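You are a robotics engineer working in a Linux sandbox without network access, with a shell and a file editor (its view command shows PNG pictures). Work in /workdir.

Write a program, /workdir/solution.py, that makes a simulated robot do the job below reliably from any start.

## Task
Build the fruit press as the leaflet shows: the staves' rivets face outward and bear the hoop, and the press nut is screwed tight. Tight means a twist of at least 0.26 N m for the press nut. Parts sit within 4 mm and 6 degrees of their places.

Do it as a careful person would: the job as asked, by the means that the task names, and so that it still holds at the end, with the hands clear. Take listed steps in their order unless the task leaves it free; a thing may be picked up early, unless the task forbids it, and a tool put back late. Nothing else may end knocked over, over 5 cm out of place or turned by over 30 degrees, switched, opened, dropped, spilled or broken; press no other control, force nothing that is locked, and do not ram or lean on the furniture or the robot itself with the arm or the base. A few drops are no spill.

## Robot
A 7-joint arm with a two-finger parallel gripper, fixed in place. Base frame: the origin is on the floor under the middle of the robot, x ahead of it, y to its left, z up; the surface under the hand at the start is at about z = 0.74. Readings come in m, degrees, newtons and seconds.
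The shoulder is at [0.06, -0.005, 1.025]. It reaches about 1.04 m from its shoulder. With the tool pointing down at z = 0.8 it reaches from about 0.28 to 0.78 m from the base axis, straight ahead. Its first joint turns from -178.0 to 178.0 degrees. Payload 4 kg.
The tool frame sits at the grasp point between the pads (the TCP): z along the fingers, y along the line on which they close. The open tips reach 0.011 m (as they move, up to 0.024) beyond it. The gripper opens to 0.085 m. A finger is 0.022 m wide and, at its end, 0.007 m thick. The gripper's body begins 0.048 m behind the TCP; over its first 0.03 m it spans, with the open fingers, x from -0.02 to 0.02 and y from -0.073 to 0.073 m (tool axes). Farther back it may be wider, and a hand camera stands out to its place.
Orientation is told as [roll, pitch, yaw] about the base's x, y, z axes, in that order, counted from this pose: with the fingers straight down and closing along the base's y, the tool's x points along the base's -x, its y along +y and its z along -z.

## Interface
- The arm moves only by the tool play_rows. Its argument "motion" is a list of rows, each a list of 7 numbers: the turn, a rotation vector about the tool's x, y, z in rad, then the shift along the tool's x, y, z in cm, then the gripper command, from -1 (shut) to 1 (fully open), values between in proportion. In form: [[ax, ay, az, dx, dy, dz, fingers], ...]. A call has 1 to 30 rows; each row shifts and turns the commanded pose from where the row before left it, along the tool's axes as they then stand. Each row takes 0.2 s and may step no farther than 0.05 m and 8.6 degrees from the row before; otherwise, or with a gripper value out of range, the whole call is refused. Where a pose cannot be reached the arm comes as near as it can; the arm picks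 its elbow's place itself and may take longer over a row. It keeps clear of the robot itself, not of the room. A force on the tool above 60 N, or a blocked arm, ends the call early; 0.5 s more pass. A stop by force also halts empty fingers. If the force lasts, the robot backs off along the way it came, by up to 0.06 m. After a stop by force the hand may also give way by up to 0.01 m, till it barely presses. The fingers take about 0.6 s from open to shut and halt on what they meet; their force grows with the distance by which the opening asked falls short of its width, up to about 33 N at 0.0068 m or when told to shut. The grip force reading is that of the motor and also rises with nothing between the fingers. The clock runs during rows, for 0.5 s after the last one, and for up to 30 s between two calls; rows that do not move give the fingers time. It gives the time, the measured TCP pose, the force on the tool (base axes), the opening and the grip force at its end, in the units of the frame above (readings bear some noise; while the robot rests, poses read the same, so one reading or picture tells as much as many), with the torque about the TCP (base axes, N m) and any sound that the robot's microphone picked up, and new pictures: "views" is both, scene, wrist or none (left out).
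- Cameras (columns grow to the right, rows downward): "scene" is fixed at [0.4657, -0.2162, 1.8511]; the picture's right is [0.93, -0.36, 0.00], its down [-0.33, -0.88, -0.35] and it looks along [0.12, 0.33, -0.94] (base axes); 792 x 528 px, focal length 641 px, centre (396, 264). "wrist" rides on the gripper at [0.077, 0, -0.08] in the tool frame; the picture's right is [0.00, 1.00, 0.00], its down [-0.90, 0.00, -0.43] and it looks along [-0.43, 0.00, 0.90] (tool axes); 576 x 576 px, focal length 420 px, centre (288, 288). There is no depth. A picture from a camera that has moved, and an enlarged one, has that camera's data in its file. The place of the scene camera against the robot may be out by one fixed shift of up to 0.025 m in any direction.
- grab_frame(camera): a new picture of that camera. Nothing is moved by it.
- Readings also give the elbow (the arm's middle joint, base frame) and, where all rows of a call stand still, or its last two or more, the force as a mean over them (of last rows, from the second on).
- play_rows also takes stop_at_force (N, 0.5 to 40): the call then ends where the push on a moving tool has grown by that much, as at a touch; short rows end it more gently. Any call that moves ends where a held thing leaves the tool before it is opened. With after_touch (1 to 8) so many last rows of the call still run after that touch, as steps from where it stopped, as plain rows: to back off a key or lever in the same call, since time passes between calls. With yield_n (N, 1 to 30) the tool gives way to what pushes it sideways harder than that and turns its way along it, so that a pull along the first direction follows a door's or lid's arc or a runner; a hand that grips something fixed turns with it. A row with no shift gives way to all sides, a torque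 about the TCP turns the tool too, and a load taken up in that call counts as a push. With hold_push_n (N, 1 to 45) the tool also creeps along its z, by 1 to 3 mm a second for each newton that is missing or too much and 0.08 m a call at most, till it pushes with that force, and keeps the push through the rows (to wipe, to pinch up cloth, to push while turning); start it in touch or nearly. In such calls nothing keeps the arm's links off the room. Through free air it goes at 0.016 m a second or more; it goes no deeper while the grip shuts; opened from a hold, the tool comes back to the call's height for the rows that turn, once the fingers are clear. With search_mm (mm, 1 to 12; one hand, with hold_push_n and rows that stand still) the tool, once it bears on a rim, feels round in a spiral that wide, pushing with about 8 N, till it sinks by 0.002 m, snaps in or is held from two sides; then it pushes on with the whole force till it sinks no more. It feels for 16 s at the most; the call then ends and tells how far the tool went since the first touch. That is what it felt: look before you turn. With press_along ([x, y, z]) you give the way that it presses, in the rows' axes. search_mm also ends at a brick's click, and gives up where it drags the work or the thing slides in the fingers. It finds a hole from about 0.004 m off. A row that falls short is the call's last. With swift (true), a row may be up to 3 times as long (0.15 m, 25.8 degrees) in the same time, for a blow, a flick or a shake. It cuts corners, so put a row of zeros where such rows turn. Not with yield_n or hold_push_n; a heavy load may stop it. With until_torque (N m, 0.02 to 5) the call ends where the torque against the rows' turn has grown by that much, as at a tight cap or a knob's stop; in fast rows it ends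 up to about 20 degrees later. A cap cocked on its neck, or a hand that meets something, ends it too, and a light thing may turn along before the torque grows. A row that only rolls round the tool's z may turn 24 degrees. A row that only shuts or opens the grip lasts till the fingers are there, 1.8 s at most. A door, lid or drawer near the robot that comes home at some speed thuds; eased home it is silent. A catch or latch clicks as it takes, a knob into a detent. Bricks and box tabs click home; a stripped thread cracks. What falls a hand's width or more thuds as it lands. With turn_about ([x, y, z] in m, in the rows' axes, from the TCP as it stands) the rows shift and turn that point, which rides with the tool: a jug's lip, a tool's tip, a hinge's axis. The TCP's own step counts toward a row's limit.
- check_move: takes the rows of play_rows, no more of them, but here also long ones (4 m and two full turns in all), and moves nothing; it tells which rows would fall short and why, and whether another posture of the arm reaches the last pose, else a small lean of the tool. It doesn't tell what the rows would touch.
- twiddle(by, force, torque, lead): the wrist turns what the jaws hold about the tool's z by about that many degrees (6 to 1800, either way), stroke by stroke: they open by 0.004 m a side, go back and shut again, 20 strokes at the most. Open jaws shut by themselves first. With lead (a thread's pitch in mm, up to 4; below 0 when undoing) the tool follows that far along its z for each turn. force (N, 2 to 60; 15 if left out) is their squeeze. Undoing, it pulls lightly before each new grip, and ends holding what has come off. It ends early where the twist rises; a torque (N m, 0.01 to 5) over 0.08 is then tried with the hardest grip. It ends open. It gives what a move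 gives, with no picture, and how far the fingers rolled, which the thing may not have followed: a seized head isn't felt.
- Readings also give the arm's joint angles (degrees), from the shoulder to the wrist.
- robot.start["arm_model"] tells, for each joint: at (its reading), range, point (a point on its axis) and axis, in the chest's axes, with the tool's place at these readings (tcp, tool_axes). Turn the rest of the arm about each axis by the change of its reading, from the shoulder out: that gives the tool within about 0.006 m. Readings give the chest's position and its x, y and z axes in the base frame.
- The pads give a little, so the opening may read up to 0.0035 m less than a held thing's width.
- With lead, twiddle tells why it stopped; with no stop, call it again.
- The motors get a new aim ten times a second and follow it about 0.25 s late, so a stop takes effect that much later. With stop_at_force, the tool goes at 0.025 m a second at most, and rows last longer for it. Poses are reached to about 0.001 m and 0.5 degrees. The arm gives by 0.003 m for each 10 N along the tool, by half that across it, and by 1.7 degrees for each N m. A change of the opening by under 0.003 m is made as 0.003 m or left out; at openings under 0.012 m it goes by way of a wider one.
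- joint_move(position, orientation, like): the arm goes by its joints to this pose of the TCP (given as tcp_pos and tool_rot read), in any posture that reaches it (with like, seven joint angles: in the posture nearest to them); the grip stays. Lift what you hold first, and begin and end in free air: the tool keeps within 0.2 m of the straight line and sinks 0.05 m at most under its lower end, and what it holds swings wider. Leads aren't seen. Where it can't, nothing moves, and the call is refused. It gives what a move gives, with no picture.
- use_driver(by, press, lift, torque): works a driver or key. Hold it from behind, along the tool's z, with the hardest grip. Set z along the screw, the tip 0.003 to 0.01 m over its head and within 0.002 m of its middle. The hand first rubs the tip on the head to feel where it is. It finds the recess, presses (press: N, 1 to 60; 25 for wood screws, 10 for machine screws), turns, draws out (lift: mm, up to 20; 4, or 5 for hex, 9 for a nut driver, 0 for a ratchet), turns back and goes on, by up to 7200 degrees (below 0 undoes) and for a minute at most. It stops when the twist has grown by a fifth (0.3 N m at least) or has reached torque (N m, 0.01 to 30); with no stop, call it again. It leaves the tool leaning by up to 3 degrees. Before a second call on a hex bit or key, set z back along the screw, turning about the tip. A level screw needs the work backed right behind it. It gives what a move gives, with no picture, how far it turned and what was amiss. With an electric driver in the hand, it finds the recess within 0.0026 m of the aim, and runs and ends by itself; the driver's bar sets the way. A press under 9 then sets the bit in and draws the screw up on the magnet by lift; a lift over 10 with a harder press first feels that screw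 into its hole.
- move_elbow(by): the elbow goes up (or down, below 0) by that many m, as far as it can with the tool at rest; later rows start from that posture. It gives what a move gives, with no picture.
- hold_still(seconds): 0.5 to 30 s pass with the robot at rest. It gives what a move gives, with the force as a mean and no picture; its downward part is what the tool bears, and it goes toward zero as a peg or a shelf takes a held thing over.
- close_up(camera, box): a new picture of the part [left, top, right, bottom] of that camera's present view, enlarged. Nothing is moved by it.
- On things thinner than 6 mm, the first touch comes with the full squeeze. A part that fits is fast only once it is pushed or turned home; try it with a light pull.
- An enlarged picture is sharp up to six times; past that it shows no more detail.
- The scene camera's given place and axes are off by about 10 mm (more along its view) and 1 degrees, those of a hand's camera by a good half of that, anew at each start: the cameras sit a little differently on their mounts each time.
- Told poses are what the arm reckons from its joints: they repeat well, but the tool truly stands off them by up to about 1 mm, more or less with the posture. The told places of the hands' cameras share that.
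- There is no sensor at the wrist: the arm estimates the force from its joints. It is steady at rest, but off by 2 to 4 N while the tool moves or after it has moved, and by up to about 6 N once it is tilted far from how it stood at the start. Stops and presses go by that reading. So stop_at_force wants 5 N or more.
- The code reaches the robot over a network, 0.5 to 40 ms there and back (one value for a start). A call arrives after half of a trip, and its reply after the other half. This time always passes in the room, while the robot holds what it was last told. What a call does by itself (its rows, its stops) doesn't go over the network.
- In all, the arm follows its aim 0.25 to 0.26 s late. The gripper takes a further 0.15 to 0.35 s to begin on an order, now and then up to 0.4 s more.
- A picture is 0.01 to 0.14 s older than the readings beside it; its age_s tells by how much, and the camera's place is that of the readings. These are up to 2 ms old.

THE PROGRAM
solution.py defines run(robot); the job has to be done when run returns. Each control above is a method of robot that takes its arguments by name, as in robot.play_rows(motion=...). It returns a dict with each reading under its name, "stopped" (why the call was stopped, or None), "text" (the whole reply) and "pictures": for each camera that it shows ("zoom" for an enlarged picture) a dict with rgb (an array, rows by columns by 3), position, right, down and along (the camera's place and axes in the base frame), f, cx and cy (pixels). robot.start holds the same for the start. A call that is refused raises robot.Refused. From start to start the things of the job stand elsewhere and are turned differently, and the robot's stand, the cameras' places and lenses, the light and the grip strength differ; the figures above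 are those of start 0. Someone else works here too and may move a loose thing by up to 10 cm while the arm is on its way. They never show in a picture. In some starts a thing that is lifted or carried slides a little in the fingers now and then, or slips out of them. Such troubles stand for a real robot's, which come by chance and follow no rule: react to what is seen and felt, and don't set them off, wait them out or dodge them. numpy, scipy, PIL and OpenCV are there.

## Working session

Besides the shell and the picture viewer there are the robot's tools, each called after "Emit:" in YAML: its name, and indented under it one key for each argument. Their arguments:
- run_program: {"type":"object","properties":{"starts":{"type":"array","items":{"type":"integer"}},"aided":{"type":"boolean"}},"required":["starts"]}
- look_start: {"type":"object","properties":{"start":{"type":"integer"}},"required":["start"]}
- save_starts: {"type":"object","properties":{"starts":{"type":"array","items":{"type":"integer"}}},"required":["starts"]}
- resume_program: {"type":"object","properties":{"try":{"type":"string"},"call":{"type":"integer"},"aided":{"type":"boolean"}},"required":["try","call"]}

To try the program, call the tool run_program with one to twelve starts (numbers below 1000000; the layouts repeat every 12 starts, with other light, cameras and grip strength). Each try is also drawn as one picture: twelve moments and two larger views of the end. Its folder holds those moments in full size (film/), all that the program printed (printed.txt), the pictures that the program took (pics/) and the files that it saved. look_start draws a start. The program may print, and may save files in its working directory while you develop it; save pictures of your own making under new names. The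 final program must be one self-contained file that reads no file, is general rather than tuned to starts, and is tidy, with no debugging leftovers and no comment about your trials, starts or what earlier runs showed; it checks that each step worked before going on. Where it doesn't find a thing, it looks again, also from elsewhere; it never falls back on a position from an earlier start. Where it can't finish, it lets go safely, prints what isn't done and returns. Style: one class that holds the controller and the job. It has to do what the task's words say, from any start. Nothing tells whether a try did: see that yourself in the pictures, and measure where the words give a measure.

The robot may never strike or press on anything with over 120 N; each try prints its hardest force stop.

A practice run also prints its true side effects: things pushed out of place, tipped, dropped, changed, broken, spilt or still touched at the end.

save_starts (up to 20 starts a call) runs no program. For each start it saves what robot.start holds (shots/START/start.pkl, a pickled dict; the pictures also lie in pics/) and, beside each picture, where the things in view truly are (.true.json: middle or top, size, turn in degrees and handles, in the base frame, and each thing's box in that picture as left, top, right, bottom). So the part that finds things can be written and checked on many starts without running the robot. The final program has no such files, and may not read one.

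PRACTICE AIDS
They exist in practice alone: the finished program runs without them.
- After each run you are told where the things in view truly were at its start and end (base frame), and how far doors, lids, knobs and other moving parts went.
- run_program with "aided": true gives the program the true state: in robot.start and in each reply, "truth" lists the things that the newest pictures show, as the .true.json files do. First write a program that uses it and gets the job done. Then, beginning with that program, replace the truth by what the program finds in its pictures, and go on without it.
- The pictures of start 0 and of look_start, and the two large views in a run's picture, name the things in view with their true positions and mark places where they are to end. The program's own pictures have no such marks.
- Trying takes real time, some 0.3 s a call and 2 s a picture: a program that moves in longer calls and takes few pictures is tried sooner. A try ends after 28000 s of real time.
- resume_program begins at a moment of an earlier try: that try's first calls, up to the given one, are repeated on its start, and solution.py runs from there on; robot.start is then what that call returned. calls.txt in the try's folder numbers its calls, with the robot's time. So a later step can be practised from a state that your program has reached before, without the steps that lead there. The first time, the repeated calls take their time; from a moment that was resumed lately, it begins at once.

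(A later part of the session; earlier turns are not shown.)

```bash
cd /workdir; cat runs/020_start7/log.txt | tail -80
```

```text
SCREW 145.3
   #335 r25  t546.9 F[-1.0, -0.8, 0.5] Mz0.08 w46.2 z1.0304  
  p337 confirm press nut credit 0.84 [0.0, -0.0, 0.1] [0.1, 0.1, 0.5] 
   #338 r2  t548.9 F[0.8, -1.5, 1.8] Mz0.01 w46.2 z1.0  
   #339 r5 stop_a=8 t550.6 F[1.2, -0.3, 4.0] Mz0.17 w46.2 z0.978  
   #340 r4 stop_a=6 t551.9 F[0.8, -1.2, 0.7] Mz0.14 w46.2 z0.9705  
   #341 r1  t553.5 F[0.4, -0.9, 0.9] Mz0.13 w31.8 z0.9707  
   #342 r30 hold_p=8 until_=0.55 t560.1 F[-2.2, -3.6, 7.9] Mz0.25 w31.8 z0.9695  
   #343 r1  t561.6 F[0.8, -1.9, 2.5] Mz0.22 w41.1 z0.9696  
   #344 r3  t562.8 F[-0.4, -3.4, 0.1] Mz0.08 w41.1 z0.9853  
   #345 r2  t563.7 F[-0.5, -2.0, -0.1] Mz-0.05 w41.1 z1.0357  
CHECKPOINT 345  clock 563.7 real 385 cpu 4 rss 268 {'play': 366, 'hold': 9, 'grab': 6}
SCREW 144.8
   #346 r25  t569.3 F[-0.8, -0.6, 2.0] Mz-0.05 w46.2 z1.0296  
  p348 confirm press nut credit 0.85 [0.0, 0.0, 0.1] [0.0, -0.0, 0.1] 
   #349 r2  t571.3 F[-2.3, -3.1, 2.7] Mz0.13 w46.2 z0.9994  
   #350 r5 stop_a=8 t572.9 F[-0.3, -3.7, 1.2] Mz0.12 w46.2 z0.977  
   #351 r4 stop_a=6 t574.2 F[0.2, -3.1, 0.9] Mz0.09 w46.2 z0.9702  
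   #352 r1  t576.0 F[0.1, -2.9, 0.7] Mz0.16 w31.8 z0.9697  
   #353 r30 hold_p=8 until_=0.55 t582.5 F[-0.5, -4.1, 10.6] Mz-0.01 w31.8 z0.9683  
   #354 r1  t584.1 F[1.0, -3.1, 3.9] Mz-0.04 w41.1 z0.9683  
   #355 r3  t585.2 F[0.5, -1.4, 0.3] Mz-0.14 w41.1 z0.9839  
   #356 r2  t586.2 F[0.2, -1.7, 1.0] Mz-0.01 w41.1 z1.0338  
CHECKPOINT 356  clock 586.2 real 430 cpu 4 rss 268 {'play': 409, 'hold': 10, 'grab': 7}
SCREW 142.9
   #357 r25  t591.8 F[1.7, -1.1, 1.1] Mz0.13 w46.2 z1.0284  
  p359 confirm press nut credit 0.82 [0.0, -0.0, 0.3] [0.2, 0.0, 0.7] 
   #360 r2  t593.8 F[0.6, -3.1, 1.4] Mz0.01 w46.2 z0.9976  
   #361 r5 stop_a=8 t595.3 F[2.4, -2.6, 1.7] Mz0.12 w46.2 z0.9767  
   #362 r5 stop_a=6 t596.9 F[1.7, -1.9, 2.1] Mz0.02 w46.2 z0.968  
   #363 r1  t598.7 F[2.1, -1.7, 1.7] Mz0.03 w31.8 z0.9684  
   #364 r30 hold_p=8 until_=0.55 t605.2 F[-0.7, -2.8, 7.0] Mz0.14 w31.8 z0.9674  
   #365 r1  t606.8 F[1.5, -1.9, 0.3] Mz0.11 w41.1 z0.9674  
   #366 r3  t607.9 F[0.6, -3.9, -1.3] Mz0.0 w41.1 z0.9827  
   #367 r2  t608.8 F[0.6, -0.6, 0.1] Mz0.02 w41.1 z1.0331  
CHECKPOINT 367  clock 608.8 real 467 cpu 5 rss 268 {'play': 445, 'hold': 10, 'grab': 7}
SCREW 143.0
   #368 r25  t614.5 F[0.1, -1.8, 0.6] Mz-0.07 w46.2 z1.0281  
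  p370 confirm press nut credit 0.84 [0.0, 0.0, -0.0] [0.1, -0.1, 0.1] 
   #371 r2  t616.5 F[0.6, -2.1, 3.1] Mz0.07 w46.2 z0.9975  
   #372 r5 stop_a=8 t618.2 F[0.1, -1.7, 2.2] Mz0.07 w46.2 z0.9749  
   #373 r4 stop_a=6 t619.6 F[-1.0, -1.5, 1.5] Mz0.04 w46.2 z0.9686  
   #374 r1  t620.7 F[-0.6, -2.2, 1.8] Mz-0.11 w31.8 z0.968  
   #375 r30 hold_p=8 until_=0.55 t627.3 F[-2.5, -1.6, 8.4] Mz0.07 w31.8 z0.967  
   #376 r1  t628.8 F[0.2, -0.7, 1.2] Mz0.05 w41.1 z0.967  
   #377 r3  t630.0 F[0.1, -0.6, -0.7] Mz-0.08 w41.1 z0.9821  
   #378 r2  t630.9 F[-0.5, -1.7, 0.0] Mz-0.05 w41.1 z1.0321  
CHECKPOINT 378  clock 630.9 real 500 cpu 5 rss 268 {'play': 477, 'hold': 11, 'grab': 8}
SCREW 141.6
   #379 r25  t636.5 F[-1.1, -2.0, 1.1] Mz0.05 w46.2 z1.026  
  p381 confirm press nut credit 0.85 [0.0, -0.0, 0.3] [0.1, 0.0, 0.3] 
   #382 r2  t638.5 F[-1.1, -2.9, 1.5] Mz0.05 w46.2 z0.9964  
   #383 r5 stop_a=8 t640.2 F[0.5, -2.7, 2.1] Mz0.02 w46.2 z0.9734  
   #384 r4 stop_a=6 t641.5 F[0.9, -2.0, 1.1] Mz-0.03 w46.2 z0.967  
   #385 r1  t643.9 F[0.9, -1.6, -1.4] Mz0.04 w31.8 z0.9663  
   #386 r30 hold_p=8 until_=0.55 t650.4 F[-1.0, -4.1, 7.3] Mz0.16 w31.8 z0.9644  
   #387 r1  t652.5 F[-0.5, -2.3, 2.0] Mz0.07 w41.1 z0.9634  
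   #388 r3  t653.7 F[1.7, -0.9, -1.0] Mz-0.11 w41.1 z0.9773  
   #389 r2  t654.6 F[0.2, -1.7, 0.5] Mz-0.06 w41.1 z1.0282  
CHECKPOINT 389  clock 654.6 real 538 cpu 5 rss 268 {'play': 514, 'hold': 11, 'grab': 8}
SCREW 139.3
   #390 r25  t660.2 F[-0.4, -1.0, 1.1] Mz-0.03 w46.2 z1.034  
  p392 confirm press nut credit 0.81 [0.0, -0.0, 1.8] [0.2, 0.1, 1.2] 
   #393 r2  t662.2 F[1.2, -2.5, 1.9] Mz-0.03 w46.2 z0.9953  
   #394 r5 stop_a=8 t663.7 F[-0.6, -2.5, 2.5] Mz-0.02 w46.2 z0.972  
   #395 r4 stop_a=6 t665.1 F[0.9, -1.9, 1.6] Mz-0.03 w46.2 z0.9651  
   #396 r1  t666.7 F[1.2, -1.2, 1.8] Mz0.09 w31.8 z0.9651  
   #397 r30 hold_p=8 until_=0.55 t670.1 F[0.8, -0.8, 1.0] Mz0.03 w31.4 z0.9612 stopped in row 11: the torque grew by the amount asked; the commanded  
   #399 r2  t672.1 F[0.7, -2.7, 0.1] Mz0.61 w31.8 z0.9612  
   hold Mz 0.41
   #401 r2  t674.0 F[0.4, -2.4, 0.8] Mz0.75 w31.8 z0.9612  
   hold Mz 0.55
   #403 r2  t676.0 F[0.0, -2.6, 4.0] Mz0.94 w32.6 z0.9611  
   hold Mz 0.59
   #405 r2  t678.0 F[2.3, -2.7, 1.5] Mz1.11 w32.6 z0.9611  
   hold Mz 0.76
   #407 r1  t680.1 F[1.1, -2.2, 2.2] Mz0.21 w41.4 z0.9611  
   #408 r3  t681.3 F[1.3, -1.3, -2.2] Mz-0.21 w41.4 z0.9814  
   #409 r2  t682.2 F[1.2, -1.4, -0.1] Mz0.0 w41.4 z1.031  
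CHECKPOINT 409 end clock 682.2 real 591 cpu 5 rss 268 {'play': 549, 'hold': 28, 'grab': 9}
```

```bash
cd /workdir; cat src/10_math.py src/20_shapes.py src/25_things.py
```

```text
import functools
import heapq
import itertools
from types import SimpleNamespace as Record

import cv2
import numpy as np
from scipy.spatial import cKDTree
from scipy.spatial.transform import Rotation

MM = 0.001
X, Y, Z = np.eye(3)
rad = np.radians


# ---------------------------------------------------------------- poses (4 x 4 matrices)

def unit(v):
    v = np.asarray(v, float)
    return v / np.maximum(np.linalg.norm(v, axis=-1, keepdims=True), 1e-12)


def pose(at=(0, 0, 0), axes=None):
    T = np.eye(4)
    T[:3, 3] = at
    if axes is not None:
        T[:3, :3] = axes
    return T


def shift(x=0.0, y=0.0, z=0.0):
    return pose((x, y, z))


def turn(axis, angle=1.0):
    return pose(axes=cv2.Rodrigues(np.asarray(axis, float) * angle)[0])


def frame(at, z, x):
    """The pose with this z axis whose x axis is as near to x as can be."""
    z = unit(z)
    y = unit(np.cross(z, x))
    return pose(at, np.column_stack([np.cross(y, z), y, z]))


def inv(T):
    return pose(-T[:3, :3].T @ T[:3, 3], T[:3, :3].T)


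def apply(T, points):
    return np.asarray(points) @ T[:3, :3].T + T[:3, 3]


def rotvec(R):
    return Rotation.from_matrix(R[:3, :3]).as_rotvec()


def nudged(T, twist):
    """T turned about its own origin by twist[:3] and shifted by twist[3:], both in the outer frame."""
    return pose(T[:3, 3] + twist[3:], turn(twist[:3])[:3, :3] @ T[:3, :3])


def apart(A, B):
    """Distance and angle between two poses."""
    return np.linalg.norm(A[:3, 3] - B[:3, 3]), np.linalg.norm(rotvec(A[:3, :3].T @ B[:3, :3]))


def heading(v):
    return np.arctan2(v[1], v[0])


def bearing(angle):
    return np.array([np.cos(angle), np.sin(angle), 0.0])


def lean(v):
    """Angle between a unit vector and the upward vertical."""
    return np.arccos(np.clip(v[2], -1, 1))


def dot(a, b):
    return np.einsum('...i,...i->...', a, b)


# ---------------------------------------------------------------- shapes (given in mm, kept in m)
# A shape has: wire, samples along its edges (point, tangent, the normals of both faces, rounding radius);
# rods and balls, whose outlines depend on the viewpoint; boxes and drums, the solids that hide things;
# and cloud, points on its skin that the hand has to keep away from.

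def shape(wire=(), rods=(), balls=(), boxes=(), drums=(), cloud=()):
    return Record(wire=np.reshape(wire, (-1, 13)), rods=np.reshape(rods, (-1, 7)), balls=np.reshape(balls, (-1, 4)),
                  boxes=np.reshape(boxes, (-1, 15)), drums=np.reshape(drums, (-1, 8)), cloud=np.reshape(cloud, (-1, 3)))


# For each table of a shape: the columns at which points start, and those at which directions start.
LAYOUT = {'wire': ([0], [3, 6, 9]), 'rods': ([0, 3], []), 'balls': ([0], []), 'boxes': ([0], [3, 6, 9]),
          'drums': ([0], [3]), 'cloud': ([0], [])}


def join(*shapes):
    return shape(**{key: np.concatenate([getattr(s, key) for s in shapes]) for key in LAYOUT}) if shapes else shape()


def only(s, *keys):
    return shape(**{key: getattr(s, key) for key in keys})


def placed(s, T):
    out = shape(**{key: getattr(s, key).copy() for key in LAYOUT})
    for key, (points, directions) in LAYOUT.items():
        table = getattr(out, key)
        for i in points + directions:
            table[:, i:i + 3] = table[:, i:i + 3] @ T[:3, :3].T + (T[:3, 3] if i in points else 0)
    return out


def spread(low, high, step):
    return np.linspace(low, high, int(np.ceil((high - low) / step)) + 1)


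def edge(a, b, n1, n2, rounding=0.0, step=5.0):
    a, b, n1, n2 = np.array(a, float), np.array(b, float), unit(n1), unit(n2)
    count = max(2, int(round(np.linalg.norm(b - a) / step)))
    points = a + np.outer((np.arange(count) + 0.8) / (count + 0.6), b - a) - rounding * (n1 + n2) / (1 + n1 @ n2)
    return shape(wire=np.c_[points * MM, np.tile(np.r_[unit(b - a), n1, n2, rounding * MM], (count, 1))])


def rim(radius, z, up=1, out=1, step=5.0, at=(0, 0)):
    """A circular edge between a level face (looking up or down) and a wall (looking out or in)."""
    count = max(12, int(round(2 * np.pi * radius / step / 4)) * 4)
    angles = (np.arange(count) + 0.5) * 2 * np.pi / count
    radial = np.c_[np.cos(angles), np.sin(angles), np.zeros(count)]
    return shape(wire=np.c_[(radial * radius + (*at, z)) * MM, np.cross(Z, radial), np.tile(Z * up, (count, 1)),
                            radial * out, np.zeros(count)])


def border(corners, z, out=1, rounding=0.0, step=5.0):
    """The edges of a level polygon (counter-clockwise) whose walls look out or in."""
    points = [np.r_[c, z] for c in corners]
    return join(*[edge(a, b, Z, out * np.cross(b - a, Z), rounding, step) for a, b in zip(points, points[1:] + points[:1])])


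def rectangle(x, y, width, depth):
    return [(x + i * width / 2, y + j * depth / 2) for i, j in ((-1, -1), (1, -1), (1, 1), (-1, 1))]


def cuboid(xs, ys, zs, rounding=0.0, step=5.0):
    low, high = np.array([xs, ys, zs], float).T
    middle, half, axes, edges = (low + high) / 2, (high - low) / 2, np.eye(3), []
    for k, i, j in itertools.product(range(3), (-1, 1), (-1, 1)):
        n1, n2 = i * axes[(k + 1) % 3], j * axes[(k + 2) % 3]
        centre = middle + (n1 + n2) * half
        edges.append(edge(centre - axes[k] * half, centre + axes[k] * half, n1, n2, rounding, step))
    grid = np.stack(np.meshgrid(*[spread(a, b, 5.0) for a, b in zip(low, high)]), -1).reshape(-1, 3)
    skin = grid[(np.abs(grid - middle) > half - 1e-6).any(1)]
    return join(*edges, shape(boxes=np.r_[middle * MM, axes.ravel(), (half - rounding / 2) * MM], cloud=skin * MM))


def block_of(xs, ys, zs):
    low, high = np.array([xs, ys, zs], float).T * MM
    return shape(boxes=np.r_[(low + high) / 2, np.eye(3).ravel(), (high - low) / 2])


def cylinder(radius, z0, z1, step=5.0, at=(0, 0)):
    skin = [(at[0] + r * np.cos(a), at[1] + r * np.sin(a), z)
            for r, z in [(radius, z) for z in spread(z0, z1, 5.0)] + [(r, z) for r in spread(0, radius, 6.0)[:-1] for z in (z0, z1)]
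            for a in spread(0, 2 * np.pi, min(0.8, 5.0 / max(r, 1)))[1:]]
    body = shape(rods=np.array([*at, z0, *at, z1, radius]) * MM, cloud=np.array(skin) * MM,
                 drums=[at[0] * MM, at[1] * MM, (z0 + z1) / 2 * MM, *Z, (z1 - z0) / 2 * MM, radius * MM])
    return join(body, rim(radius, z1, 1, 1, step, at), rim(radius, z0, -1, 1, step, at))


def bore(radius, z0, z1, step=3.0, at=(0, 0)):
    return join(rim(radius, z1, 1, -1, step, at), rim(radius, z0, -1, -1, step, at))


def ring_of(s, count):
    return join(*[placed(s, turn(Z, 2 * np.pi * k / count)) for k in range(count)])


def wall(inner, outer, z0, z1, count):
    """The solids and skin of a thin round wall."""
    half = np.tan(np.pi / count) * inner
    return ring_of(only(cuboid((-half, half), (inner + 0.3, outer - 0.6), (z0, z1)), 'boxes', 'cloud'), count)


# ---------------------------------------------------------------- the press, its parts and the hand
# The press's frame: origin in the middle of the socket ring's top, x along the board toward the washer's stand,
# y away from the spout. Every part's frame has its origin in the middle and z up as the part is fitted.

TABLE, BOARD, RACK_TOP = -69 * MM, -58 * MM, -42 * MM
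BOARD_HALF = np.array([430, 165]) * MM
TABLE_FRONT, SOCKET_RADIUS = -209 * MM, 61.5 * MM
RACK_SLOTS = [(-273 + 56 * k, y) for y in (5, 95) for k in range(-2, 3)]
RIVET = np.array([0, 7.5, 25]) * MM
NUT_BAR = 5 * MM


def decagon(apothem):
    return [bearing(np.pi / 5 * k)[:2] * apothem / np.cos(np.pi / 10) for k in range(10)]


RING = join(border(decagon(70.4), 0), border(decagon(52.6), 0, -1), ring_of(border(rectangle(0, 61.5, 30.8, 9.8), 0, -1), 10),
            rim(100, -6, step=8), rim(97, -6, out=-1, step=8), only(cylinder(7, -22, 154), 'rods', 'drums', 'cloud'))
RACKS = join(*[cuboid((-410, -136), (y - 14, y + 14), (-58, -42), 1, 8) for y in (5, 95)],
             *[border(rectangle(x, y, 32.5, 11), -42, -1) for x, y in RACK_SLOTS])
BOARD_EDGE = border(rectangle(0, 0, 860, 330), -58, step=12)
PRESS = join(RING, RACKS, BOARD_EDGE, cylinder(6.5, -58, -40, at=(-360, -95)), cuboid((368, 388), (-95, -55), (-58, -50), 1),
             shape(cloud=join(border(rectangle(0, 0, 860, 330), -58, step=4), edge((-700, -209, -69), (700, -209, -69), Z, -Y)).wire[:, :3]),
             ring_of(only(cuboid((-17, 17), (52.6, 70.4), (-22, 0)), 'cloud'), 10), wall(97, 100, -23, -6, 32),
             only(cylinder(94, -30, -22), 'drums', 'cloud'), only(cuboid((-5, 5), (-131, -98), (-32, -13)), 'boxes', 'cloud'),
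             ring_of(only(join(cuboid((-12, 12), (92, 114), (-58, -50), 1), cuboid((-12, 12), (70, 92), (-58, -30), 1)), 'boxes', 'cloud'), 3),
             block_of((-430, 430), (-165, 165), (-69, -58)), block_of((-800, 800), (-209, 500), (-100, -69)))

SLAT = cuboid((-15, 15), (-4.5, 4.5), (-55, 55), 1.7, 4)
RIVET_HEAD = placed(cylinder(3.5, 4.5, 10.5, 2), shift(z=RIVET[2]) @ turn(X, -np.pi / 2))
NUT_ARM = join(only(placed(cylinder(5, 16, 46), shift(z=NUT_BAR) @ turn(Y, np.pi / 2)), 'rods', 'drums', 'cloud'),
               only(cylinder(8, -3, 13, at=(54, 0)), 'cloud'), shape(balls=np.array([54, 0, 5, 8.8]) * MM))
# What shows how a round part is turned.
MARKS = {'hoop': ring_of(cuboid((71, 98), (-6, 6), (-9, 9), 1.7, 4), 2), 'press nut': ring_of(NUT_ARM, 2),
         'plate': join(*[cylinder(3, -4, 3, 2, (x, y)) for x in (-15, 15) for y in (-32, 32)])}
SHAPES = {
    'drain tube': join(cylinder(13, -42.5, 42.5, 3), bore(7.7, -42.5, 42.5)),
    'stave': join(SLAT, RIVET_HEAD),
    'hoop': join(only(cylinder(72, -9, 9, 7), 'wire', 'rods'), bore(68.8, -9, 9, 7), wall(68.8, 72, -9, 9, 24), MARKS['hoop']),
    'plate': join(cylinder(54, -16, -4), cylinder(16, -4, 16, 3), bore(7.5, -16, 16), MARKS['plate']),
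    'block': join(cuboid((-27, 27), (-11, 11), (-18, 18), 0.9, 4), *[rim(3.6, up * 18, up, 0, 1.5, (x, 0)) for x in (-15, 15) for up in (-1, 1)]),
    'thrust disc': join(cylinder(29, -6, 6, 4), bore(7.4, -6, 6)),
    'washer': join(cylinder(18, -1.5, 1.5, 3), bore(7.6, -1.5, 1.5)),
    'press nut': join(cylinder(16, -15, 15, 3), bore(7.5, -15, 15), MARKS['press nut']),
}
COUNTS = {'drain tube': 1, 'stave': 10, 'hoop': 1, 'plate': 1, 'block': 2, 'thrust disc': 1, 'washer': 1, 'press nut': 1}
FINISHES = {'drain tube': 'dotted', 'stave': 'pale wood', 'hoop': 'red', 'plate': 'pale wood', 'block': 'brown wood',
            'thrust disc': 'iron', 'washer': 'brass', 'press nut': 'red'}


def circle(radius, z):
    return [radius * bearing(a) + z * Z for a in rad([0, 90, 180, 270, 45, 135, 225, 315])]


# Points that lie well inside a part's outline from wherever it is seen.
CORES = {kind: np.array(points) * MM for kind, points in {
    'drain tube': [(0, 0, z) for z in (-28, -14, 0, 14, 28)], 'stave': [(x, 0, z) for x in (-9, 9) for z in (-47, -16, 8, 47)],
    'hoop': circle(70.4, 3), 'plate': circle(44, -6), 'block': [(x, 0, z) for x in (-22, 0, 22) for z in (-9, 9)],
    'thrust disc': circle(19, 3), 'washer': circle(13, 1), 'press nut': circle(10, -3)}.items()}

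FULL_OPENING = 85.2 * MM


def fingertip(opening):
    """How far the fingertips reach beyond the TCP."""
    return np.sqrt((56.7 * MM) ** 2 - (opening / 2 - 5.5 * MM) ** 2) - 32 * MM


@functools.cache
def hand_shape(opening_mm):
    """The gripper with its cameras and the wrist, in the tool's frame."""
    pad, tip = opening_mm / 2, fingertip(opening_mm * MM) / MM
    crank = rad(38 - 0.48 * opening_mm)

    def link(a, b, half_width):
        a, b = np.array([0, *a]), np.array([0, *b])
        half = np.linalg.norm(b - a) / 2 + 4
        return placed(block_of((-half_width, half_width), (-6, 6), (-half, half)), frame((a + b) / 2 * MM, b - a, X))

    finger = join(block_of((-11, 11), (pad, pad + 7), (tip - 38, tip)), block_of((-7.5, 7.5), (pad + 7, pad + 13.5), (tip - 38, tip - 6)),
                  link((pad + 8, tip - 44), (pad + 27, tip - 49), 14), link((pad + 6, tip - 54), (13, -80), 19.5),
                  link((pad + 27, tip - 50), (30.6 + 32 * np.cos(crank), -85 + 32 * np.sin(crank)), 14))
    return join(ring_of(finger, 2), block_of((-20, 20), (-26, 26), (-70, -48)), block_of((-20, 20), (-44, 44), (-100, -64)),
                block_of((-14, 14), (-66, 66), (-96, -72)), block_of((-57, -32), (-15, 15), (-122, -80)),
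                block_of((62, 98), (-15, 15), (-120, -82)), block_of((30, 75), (-8, 8), (-135, -100)),
                block_of((25, 76), (-46, 46), (-172, -134)),
                shape(drums=[np.r_[0, 0, -0.148, Z, 0.050, 0.039], np.r_[0, 0, -0.275, Z, 0.077, 0.050]]))


def hand_at(opening):
    return hand_shape(int(round(min(opening, FULL_OPENING) / MM)))


def hand_in_view(opening):
    """The fingers and the palm, which the wrist camera sees."""
    return shape(boxes=hand_at(opening).boxes[:13])


def distances(points, solids):
    """From each point to the nearest of the solids; below zero inside one."""
    best = np.full(len(points), 9.0)
    if len(solids.boxes):
        axes = solids.boxes[:, 3:12].reshape(-1, 3, 3)
        over = np.abs(axes @ points.T - axes @ solids.boxes[:, :3, None]) - solids.boxes[:, 12:, None]
        best = (np.sqrt((np.maximum(over, 0) ** 2).sum(1)) + np.minimum(over.max(1), 0)).min(0)
    for drum in solids.drums:
        d = points - drum[:3]
        along = d @ drum[3:6]
        a, b = np.abs(along) - drum[6], np.sqrt(np.maximum(dot(d, d) - along ** 2, 0)) - drum[7]
        best = np.minimum(best, np.hypot(np.maximum(a, 0), np.maximum(b, 0)) + np.minimum(np.maximum(a, b), 0))
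    return best


def corners(solids):
    """Points that span the solids."""
    signs = np.array(list(itertools.product((-1, 1), repeat=3)))
    points = [box[:3] + (signs * box[12:]) @ box[3:12].reshape(3, 3) for box in solids.boxes]
    for drum in solids.drums:
        ring = [np.r_[bearing(a)[:2] * drum[7], z * drum[6]] for a in np.arange(12) * np.pi / 6 for z in (-1, 1)]
        points.append(apply(frame(drum[:3], drum[3:6], (0.8, 0.5, 0.3)), ring))
    return np.concatenate(points)


def ground(press, points):
    """Height of the board or the table under each point."""
    local = apply(inv(press), points)
    return press[2, 3] + np.where((np.abs(local[..., :2]) < BOARD_HALF).all(-1), BOARD, TABLE)


def clearance(solids, T, cloud, press, horizon=0.05):
    """How near the solids, set at the pose T, come to the cloud or the ground, up to the horizon."""
    if not hasattr(solids, 'span'):
        solids.span = corners(solids)
    span = apply(T, solids.span)
    gap = min(horizon, (span[:, 2] - ground(press, span)).min())
    near = cloud[((cloud > span.min(0) - horizon) & (cloud < span.max(0) + horizon)).all(1)]
    near = apply(inv(T), near)
    near = near[((near > solids.span.min(0) - horizon) & (near < solids.span.max(0) + horizon)).all(1)]
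    return min(gap, distances(near, solids).min()) if len(near) else gap
```

```bash
cd /workdir; cat src/40_arm.py src/45_grasps.py
```

```text
# ---------------------------------------------------------------- the arm

DOWN = np.diag([-1.0, 1.0, -1.0])


def tool_pose(reading):
    return pose(reading['tcp_pos'], Rotation.from_euler('xyz', reading['tool_rot'], degrees=True).as_matrix() @ DOWN)


def arm_of(start):
    """The arm as shoulder, elbow and wrist, each a single point."""
    model = start['arm_model']
    points = np.array(model['point'] + [model['tcp']])
    lengths = [np.linalg.norm(points[j] - points[i]) for i, j in ((1, 3), (3, 5), (5, 7))]
    return Record(shoulder=np.r_[points[0, :2], points[1, 2]] + start['chest position'], lengths=lengths, limits=rad(model['range']))


def forward(arm, q):
    """Tool pose, elbow and wrist at the joint angles q."""
    T, joints = pose(arm.shoulder), []
    for (twist, bend), length in zip(((q[0], q[1]), (-q[2], q[3]), (-q[4], q[5])), arm.lengths):
        T = T @ turn(Z, twist) @ turn(Y, bend) @ shift(z=length)
        joints.append(T[:3, 3])
    return T @ turn(Z, np.pi - q[6]), joints[0], joints[1]


def postures(arm, T, swivels):
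    """Joint angles for a tool pose, one row for each swivel of the elbow away from straight up; None if too far."""
    upper, fore, hand = arm.lengths
    span = T[:3, 3] - hand * T[:3, 2] - arm.shoulder
    reach = np.linalg.norm(span)
    if not upper - fore < reach < upper + fore:
        return None
    axes = frame(arm.shoulder, span, Z)[:3, :3]
    out = (upper ** 2 - fore ** 2 + reach ** 2) / (2 * reach)
    side = np.sqrt(upper ** 2 - out ** 2)
    e1 = np.c_[side * np.cos(swivels), side * np.sin(swivels), np.full(len(swivels), out)] @ axes.T / upper
    e2 = (span - upper * e1) / fore
    hinge = unit(np.cross(e1, e2))

    def twist_bend_twist(M, free):
        first, bend = np.arctan2(M[:, 1, 2], M[:, 0, 2]), np.arccos(np.clip(M[:, 2, 2], -1, 1))
        last = np.arctan2(M[:, 2, 1], -M[:, 2, 0])
        flip = np.abs((first, last)[free]) > rad((125, 90)[free])
        wrapped = [(a + np.pi * flip + np.pi) % (2 * np.pi) - np.pi for a in (first, last)]
        return wrapped[0], np.where(flip, -bend, bend), wrapped[1]

    q1, q2, q3 = twist_bend_twist(np.stack([np.cross(hinge, e1), hinge, e1], 2), 1)
    q5, q6, q7 = twist_bend_twist(np.stack([np.cross(hinge, e2), hinge, e2], 1) @ T[:3, :3] * (-1, -1, 1), 0)
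    return np.c_[q1, q2, -q3, np.arccos(np.clip(dot(e1, e2), -1, 1)), -q5, q6, -q7]


def posture(arm, T):
    """The most comfortable joint angles for a tool pose and their strain (0 is easy); (None, inf) if out of reach."""
    swivels = rad([0, -12, 12, -24, 24])
    q = postures(arm, T, swivels)
    if q is None:
        return None, np.inf
    room = np.minimum(q - arm.limits[:, 0], arm.limits[:, 1] - q) - rad([5, 5, 5, 5, 5, 5, 6])
    room[:, 3] = np.minimum(room[:, 3], q[:, 3] - rad(22))
    strain = np.maximum(1 - room / rad(22), 0).sum(1) + 2 * np.abs(swivels) + np.maximum(np.abs(q[:, 4]) - rad(60), 0)
    strain[(room < 0).any(1)] = np.inf
    best = np.argmin(strain)
    return (q[best], strain[best]) if np.isfinite(strain[best]) else (None, np.inf)


def between(A, B, step=0.045, angle=rad(8)):
    """Evenly spaced poses after A up to B."""
    twist = twist_between(A, B)
    count = int(max(1, np.ceil(np.linalg.norm(twist[3:]) / step), np.ceil(np.linalg.norm(twist[:3]) / angle)))
    return [nudged(A, twist * k / count) for k in range(1, count + 1)]


def rows_for(start, poses, fingers):
    steps = [inv(a) @ b for a, b in zip([start] + poses, poses)]
    return [[*map(float, rotvec(s)), *map(float, 100 * s[:3, 3]), float(fingers)] for s in steps]


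def twist_between(A, B):
    return np.r_[rotvec(B[:3, :3] @ A[:3, :3].T), B[:3, 3] - A[:3, 3]]


def stride(A, B, step):
    """The move from A to B as a share of what one row may do, if no point of the hand is to go much beyond step."""
    distance, angle = apart(A, B)
    return max(distance / step, angle / min(rad(8), step / 0.12))


def effort(q1, q2):
    return (np.abs(q1 - q2) * (1.6, 1.6, 0.3, 1, 0.7, 1, 1)).max()



# ---------------------------------------------------------------- grasps
# A grasp is a line along which the hand comes in. Its pose has the fingertips level with an anchor in the part;
# the depth is how far they go on past it.

DEPTHS = np.arange(-12, 37) * MM
WIDE_GAP, NARROW_GAP = 7 * MM, 3.5 * MM
STEEPEST, STANDOFF = rad(68), 0.07


def pinch(width, anchors, xs, zs, cost=0.0, at=np.eye(4)):
    """A way to close on a part along the y axis of the frame at; xs and zs span the patch that the pads can touch."""
    patch = np.stack(np.meshgrid(spread(*xs, 2.0), [0], spread(*zs, 1.5)), -1).reshape(-1, 3)
    return Record(width=width * MM, anchors=[np.array([x, 0, z]) * MM for x, z in anchors], patch=patch * MM, cost=cost, at=at)


def all_round(width, heights, zs, sideways=(0,)):
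    return [pinch(width, itertools.product(sideways, heights), (0, 0), zs, at=turn(Z, k * np.pi / 12)) for k in range(12)]


PINCHES = {
    'drain tube': all_round(26, (-32, -16, 0, 16, 32), (-42, 42)),
    'stave': [pinch(30, [(0, z) for z in (-44, -30, -15, 0, 15, 30, 44)], (-3, 3), (-53, 53), at=turn(Z, np.pi / 2)),
              pinch(9, [(0, z) for z in (-44, -20, 0, 44)], (-13, 13), (-53, 53))],
    'hoop': [pinch(12, [(side * 86, 0), (side * 90, 0)], sorted((side * 73, side * 96)), (-7, 7)) for side in (-1, 1)]
            + [pinch(4, [(0, 0)], (-8, 8), (-9, 9), 1.0, turn(Z, k * np.pi / 6) @ shift(y=70.2 * MM)) for k in range(12)],
    'plate': all_round(32, (4, 10), (-4, 16)),
    'block': [pinch(54, [(0, z) for z in (-8, 0, 8)], (-9, 9), (-16, 16), at=turn(Z, np.pi / 2)),
              pinch(22, [(x, z) for x in (-14, 0, 14) for z in (-8, 0, 8)], (-25, 25), (-16, 16)),
              pinch(36, [(0, z) for z in (-14, 0, 14)], (-9, 9), (-25, 25), at=frame((0, 0, 0), X, Y))],
    'thrust disc': all_round(58, (0,), (-6, 6), (-5, 0, 5)),
    'washer': all_round(36, (0,), (-1.5, 1.5), (-5, 0, 5)),
    'press nut': all_round(32, (0, 8), (-15, 15))
                 + [pinch(10, [(side * 31, 0)], sorted((side * 17, side * 46)), (0, 0), 1.0, shift(z=NUT_BAR) @ turn(X, k * np.pi / 12))
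                    for side in (-1, 1) for k in range(12)],
}


@functools.cache
def hand_front(width, gap):
    """For each mm of the tool's x and y, how far ahead the hand reaches, with a margin, as it closes from this gap."""
    spots = np.stack(np.meshgrid(np.arange(-110, 111), np.arange(-110, 111), [0], indexing='ij'), -1)[:, :, 0] * MM
    front = np.full(spots.shape[:2], -9.0)
    margins = np.array([1.4, 1.4, 2, 2, 2] * 2 + [4] * 7) * MM
    for opening in spread(width + 4.4 * MM, width + 2 * gap, 3 * MM):
        hand = hand_at(opening)
        for box, margin in zip(hand.boxes, margins):
            axes = box[3:12].reshape(3, 3)
            start, way = (spots - box[:3]) @ axes.T, axes[:, 2] + 1e-9
            a, b = (-box[12:] - margin - start) / way, (box[12:] + margin - start) / way
            enter, leave = np.minimum(a, b).max(-1), np.maximum(a, b).min(-1)
            front = np.maximum(front, np.where(enter < leave, leave + fingertip(width) - fingertip(opening), -9))
    for drum in hand.drums:
        front = np.maximum(front, np.where(np.linalg.norm(spots, axis=-1) < drum[7] + 6 * MM, drum[2] + drum[6] + 6 * MM, -9))
    return front


@functools.cache
def hand_corners(width):
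    """The corners of the hand as it closes on this width, with some room round those behind the fingers."""
    points = np.concatenate([corners(hand_at(width + 2 * gap)) for gap in (0, WIDE_GAP)])
    return points + np.outer(points[:, 2] < -0.04, 4 * MM * Z)


def free_depth(local, width, gap):
    """How far the hand can go on along its axis before it comes too near the points, given in the tool's frame."""
    cells = np.clip(np.rint(local[:, :2] / MM).astype(int) + 110, 0, 220)
    return (local[:, 2] - hand_front(width, gap)[cells[:, 0], cells[:, 1]]).min(initial=9.0)


def hold_costs(patch, middle, tip):
    """How poor the hold is at each depth, for a patch and the part's middle given in the tool's frame."""
    patch = patch[np.abs(patch[:, 0]) < 11 * MM][:, ::2]
    past = tip + DEPTHS[:, None] - patch[:, 1]
    inside = np.minimum(np.minimum(past, 34 * MM - past), 11 * MM - np.abs(patch[:, 0]))
    share = (inside > 0) / np.maximum((inside > 0).sum(1, keepdims=True), 1)
    centre = share @ patch
    radius = (share * np.linalg.norm(patch - centre[:, None], axis=2)).sum(1)
    bite, lever = inside.max(1, initial=0), np.linalg.norm(centre - middle[::2], axis=1)
    on_pad = np.abs(tip + DEPTHS - centre[:, 1] - 12 * MM)
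    cost = 2 * MM / (radius + MM) * (1 + lever / (50 * MM)) + 5 * np.exp(-bite / (2 * MM)) + on_pad / (60 * MM)
    return np.where(bite > 1.2 * MM, cost, np.inf)


def grasp_table(kind, rows):
    """Poses in the part's frame, widths and costs at each depth of those grasps that the part itself leaves room for."""
    for grasp, width, costs in rows:
        costs[DEPTHS > free_depth(apply(inv(grasp), SHAPES[kind].cloud), width, WIDE_GAP)] = np.inf
    rows = [row for row in rows if row[2].min() < 6]
    return Record(poses=np.reshape([r[0] for r in rows], (-1, 4, 4)), widths=[r[1] for r in rows], costs=np.reshape([r[2] for r in rows], (-1, len(DEPTHS))))


@functools.cache
def grasps_of(kind):
    """The grasps that hold a part in a known way."""
    rows = []
    for p in PINCHES[kind]:
        for anchor, flip, k in itertools.product(p.anchors, (0, np.pi), range(24)):
            local = shift(*anchor) @ turn(Y, k * np.pi / 12) @ turn(Z, flip) @ shift(z=-fingertip(p.width))
            costs = hold_costs(apply(inv(local), p.patch), inv(p.at @ local)[:3, 3], fingertip(p.width))
            rows.append((p.at @ local, p.width, p.cost + costs))
    return grasp_table(kind, rows)


def level_jaws(at, azimuth, slant):
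    """The tool's pose at a point, with its jaws level and its axis leaning by the slant."""
    return pose(at) @ turn(Z, azimuth) @ pose(axes=DOWN) @ turn(Y, slant)


def rough_grasps(kind, T):
    """Grasps with level jaws that take a part as it happens to lie, and may turn it as they close."""
    skin, rows = apply(T, SHAPES[kind].cloud), []
    anchors = apply(T, [z * Z for z in ((-0.03, 0, 0.03) if kind in ('stave', 'drain tube') else (0,))])
    for anchor, k, slant in itertools.product(anchors, range(36), rad([-50, -35, -20, 0, 20, 35, 50])):
        G = level_jaws(anchor, k * np.pi / 18, slant)
        local = apply(inv(G), skin)
        across = local[np.abs(local[:, 0]) < 13 * MM, 1]
        width = np.round(np.ptp(across) / (2 * MM)) * 2 * MM
        if width + 2 * WIDE_GAP < FULL_OPENING:
            below = DEPTHS * np.cos(slant) + 11 * MM * abs(np.sin(slant))
            costs = width / 0.03 + np.linalg.norm(anchor - T[:3, 3]) / 0.06 + 3 * np.exp(-below / (4 * MM)) + below / 0.1
            rows.append((inv(T) @ G @ shift(0, across.min() + np.ptp(across) / 2, -fingertip(width)), width, np.where(below > 2.4 * MM, costs, np.inf)))
    return grasp_table(kind, rows)


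def pressing_poses(kind, T):
    """Poses in which the shut fingers touch the top of a part, the better ones first."""
    skin, poses = apply(T, SHAPES[kind].cloud), []
    for slant, spot, k in itertools.product(rad([0, 20, -20, 40, -40]), apply(T, np.r_[[np.zeros(3)], 0.75 * CORES[kind]]), range(12)):
        top = skin[np.linalg.norm(skin[:, :2] - spot[:2], axis=1) < 9 * MM, 2]
        if len(top):
            poses.append(level_jaws((*spot[:2], top.max()), k * np.pi / 6, slant) @ shift(np.sign(slant) * 11 * MM, 0, -fingertip(0)))
    return poses


# ---------------------------------------------------------------- where parts go

# Height of each part's middle when it is set down in the press (the nut on the start of the thread), and the height at which its underside first meets what guides it.
SEATS = {'drain tube': (20.5, 154), 'stave': (33, 0), 'hoop': (70.5, 88), 'plate': (79, 154), 'block': (93, 82),
         'thrust disc': (117, 154), 'washer': (124.5, 154), 'press nut': (152.7, 154)}
TIGHT_NUT = 141 * MM
TIGHT_TWIST = 0.75
UPSIDE_DOWN = turn(X, np.pi)
ONE_WAY_UP = ('stave', 'plate', 'press nut')
# How parts come to rest on their sides.
LYING = {'stave': [turn(X, np.pi / 2), turn(X, rad(-85.7))], 'drain tube': [turn(X, np.pi / 2)],
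         'block': [turn(X, np.pi / 2), turn(Y, np.pi / 2)], 'press nut': [turn(X, np.pi / 2), turn(X, -np.pi / 2)]}


def seats_of(kind, press):
    """The places of this kind of part in the press."""
    middle = press @ shift(z=SEATS[kind][0] * MM)
    if kind == 'stave':
        return [middle @ turn(Z, k * np.pi / 5) @ shift(y=SOCKET_RADIUS) for k in range(10)]
    return [middle @ shift(y=side * 32 * MM) for side in (-1, 1)] if kind == 'block' else [middle]


def likenesses(kind, count=24):
    """The turns under which a part fits its place as well as before."""
    spins = {'stave': 1, 'hoop': 2, 'plate': 2, 'block': 2}.get(kind, count)
    flips = [np.eye(4)] if kind in ONE_WAY_UP else [np.eye(4), UPSIDE_DOWN]
    return [turn(Z, 2 * np.pi * k / spins) @ flip for flip in flips for k in range(spins)]


def underside(kind, T):
    """How far a part reaches below its middle."""
    return -(SHAPES[kind].cloud @ T[2, :3]).min()


def passable(kind, T, things, moves):
    """Whether a part can be shifted by each of the moves without running into the things, other than one that it is seated in."""
    for s in things:
        gap = gap_between(kind, T, s)
        if gap > -5 * MM and any(gap_between(kind, shift(*move) @ T, s) < min(gap, 0) - 1.2 * MM for move in moves):
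            return False
    return True


def way_out(kind, T, things):
    """The shift after which a part can rise straight up from among the things; None if it is pinned."""
    slants = [bearing(a * np.pi / 4) * np.sin(b) + Z * np.cos(b) for b in rad([30, 60, 82]) for a in range(8)]
    for first in [0.012 * Z] + [way * far for far in (0.025, 0.05) for way in slants]:
        if passable(kind, T, things, [first * share for share in (0.2, 0.4, 0.7, 1)] + [first + z * Z for z in np.arange(0.008, 0.07, 0.008)]):
            return first
    return None


# Where to try a part that does not go in at once: mm along and across the camera's line of sight.
PROBES = [(0, 0), (0, 0), (1.6, 0), (-1.6, 0), (0, 1.3), (0, -1.3), (3.2, 0), (-3.2, 0), (2, 2), (-2, -2), (2, -2), (-2, 2)]
MOST_STEPS = 110
```

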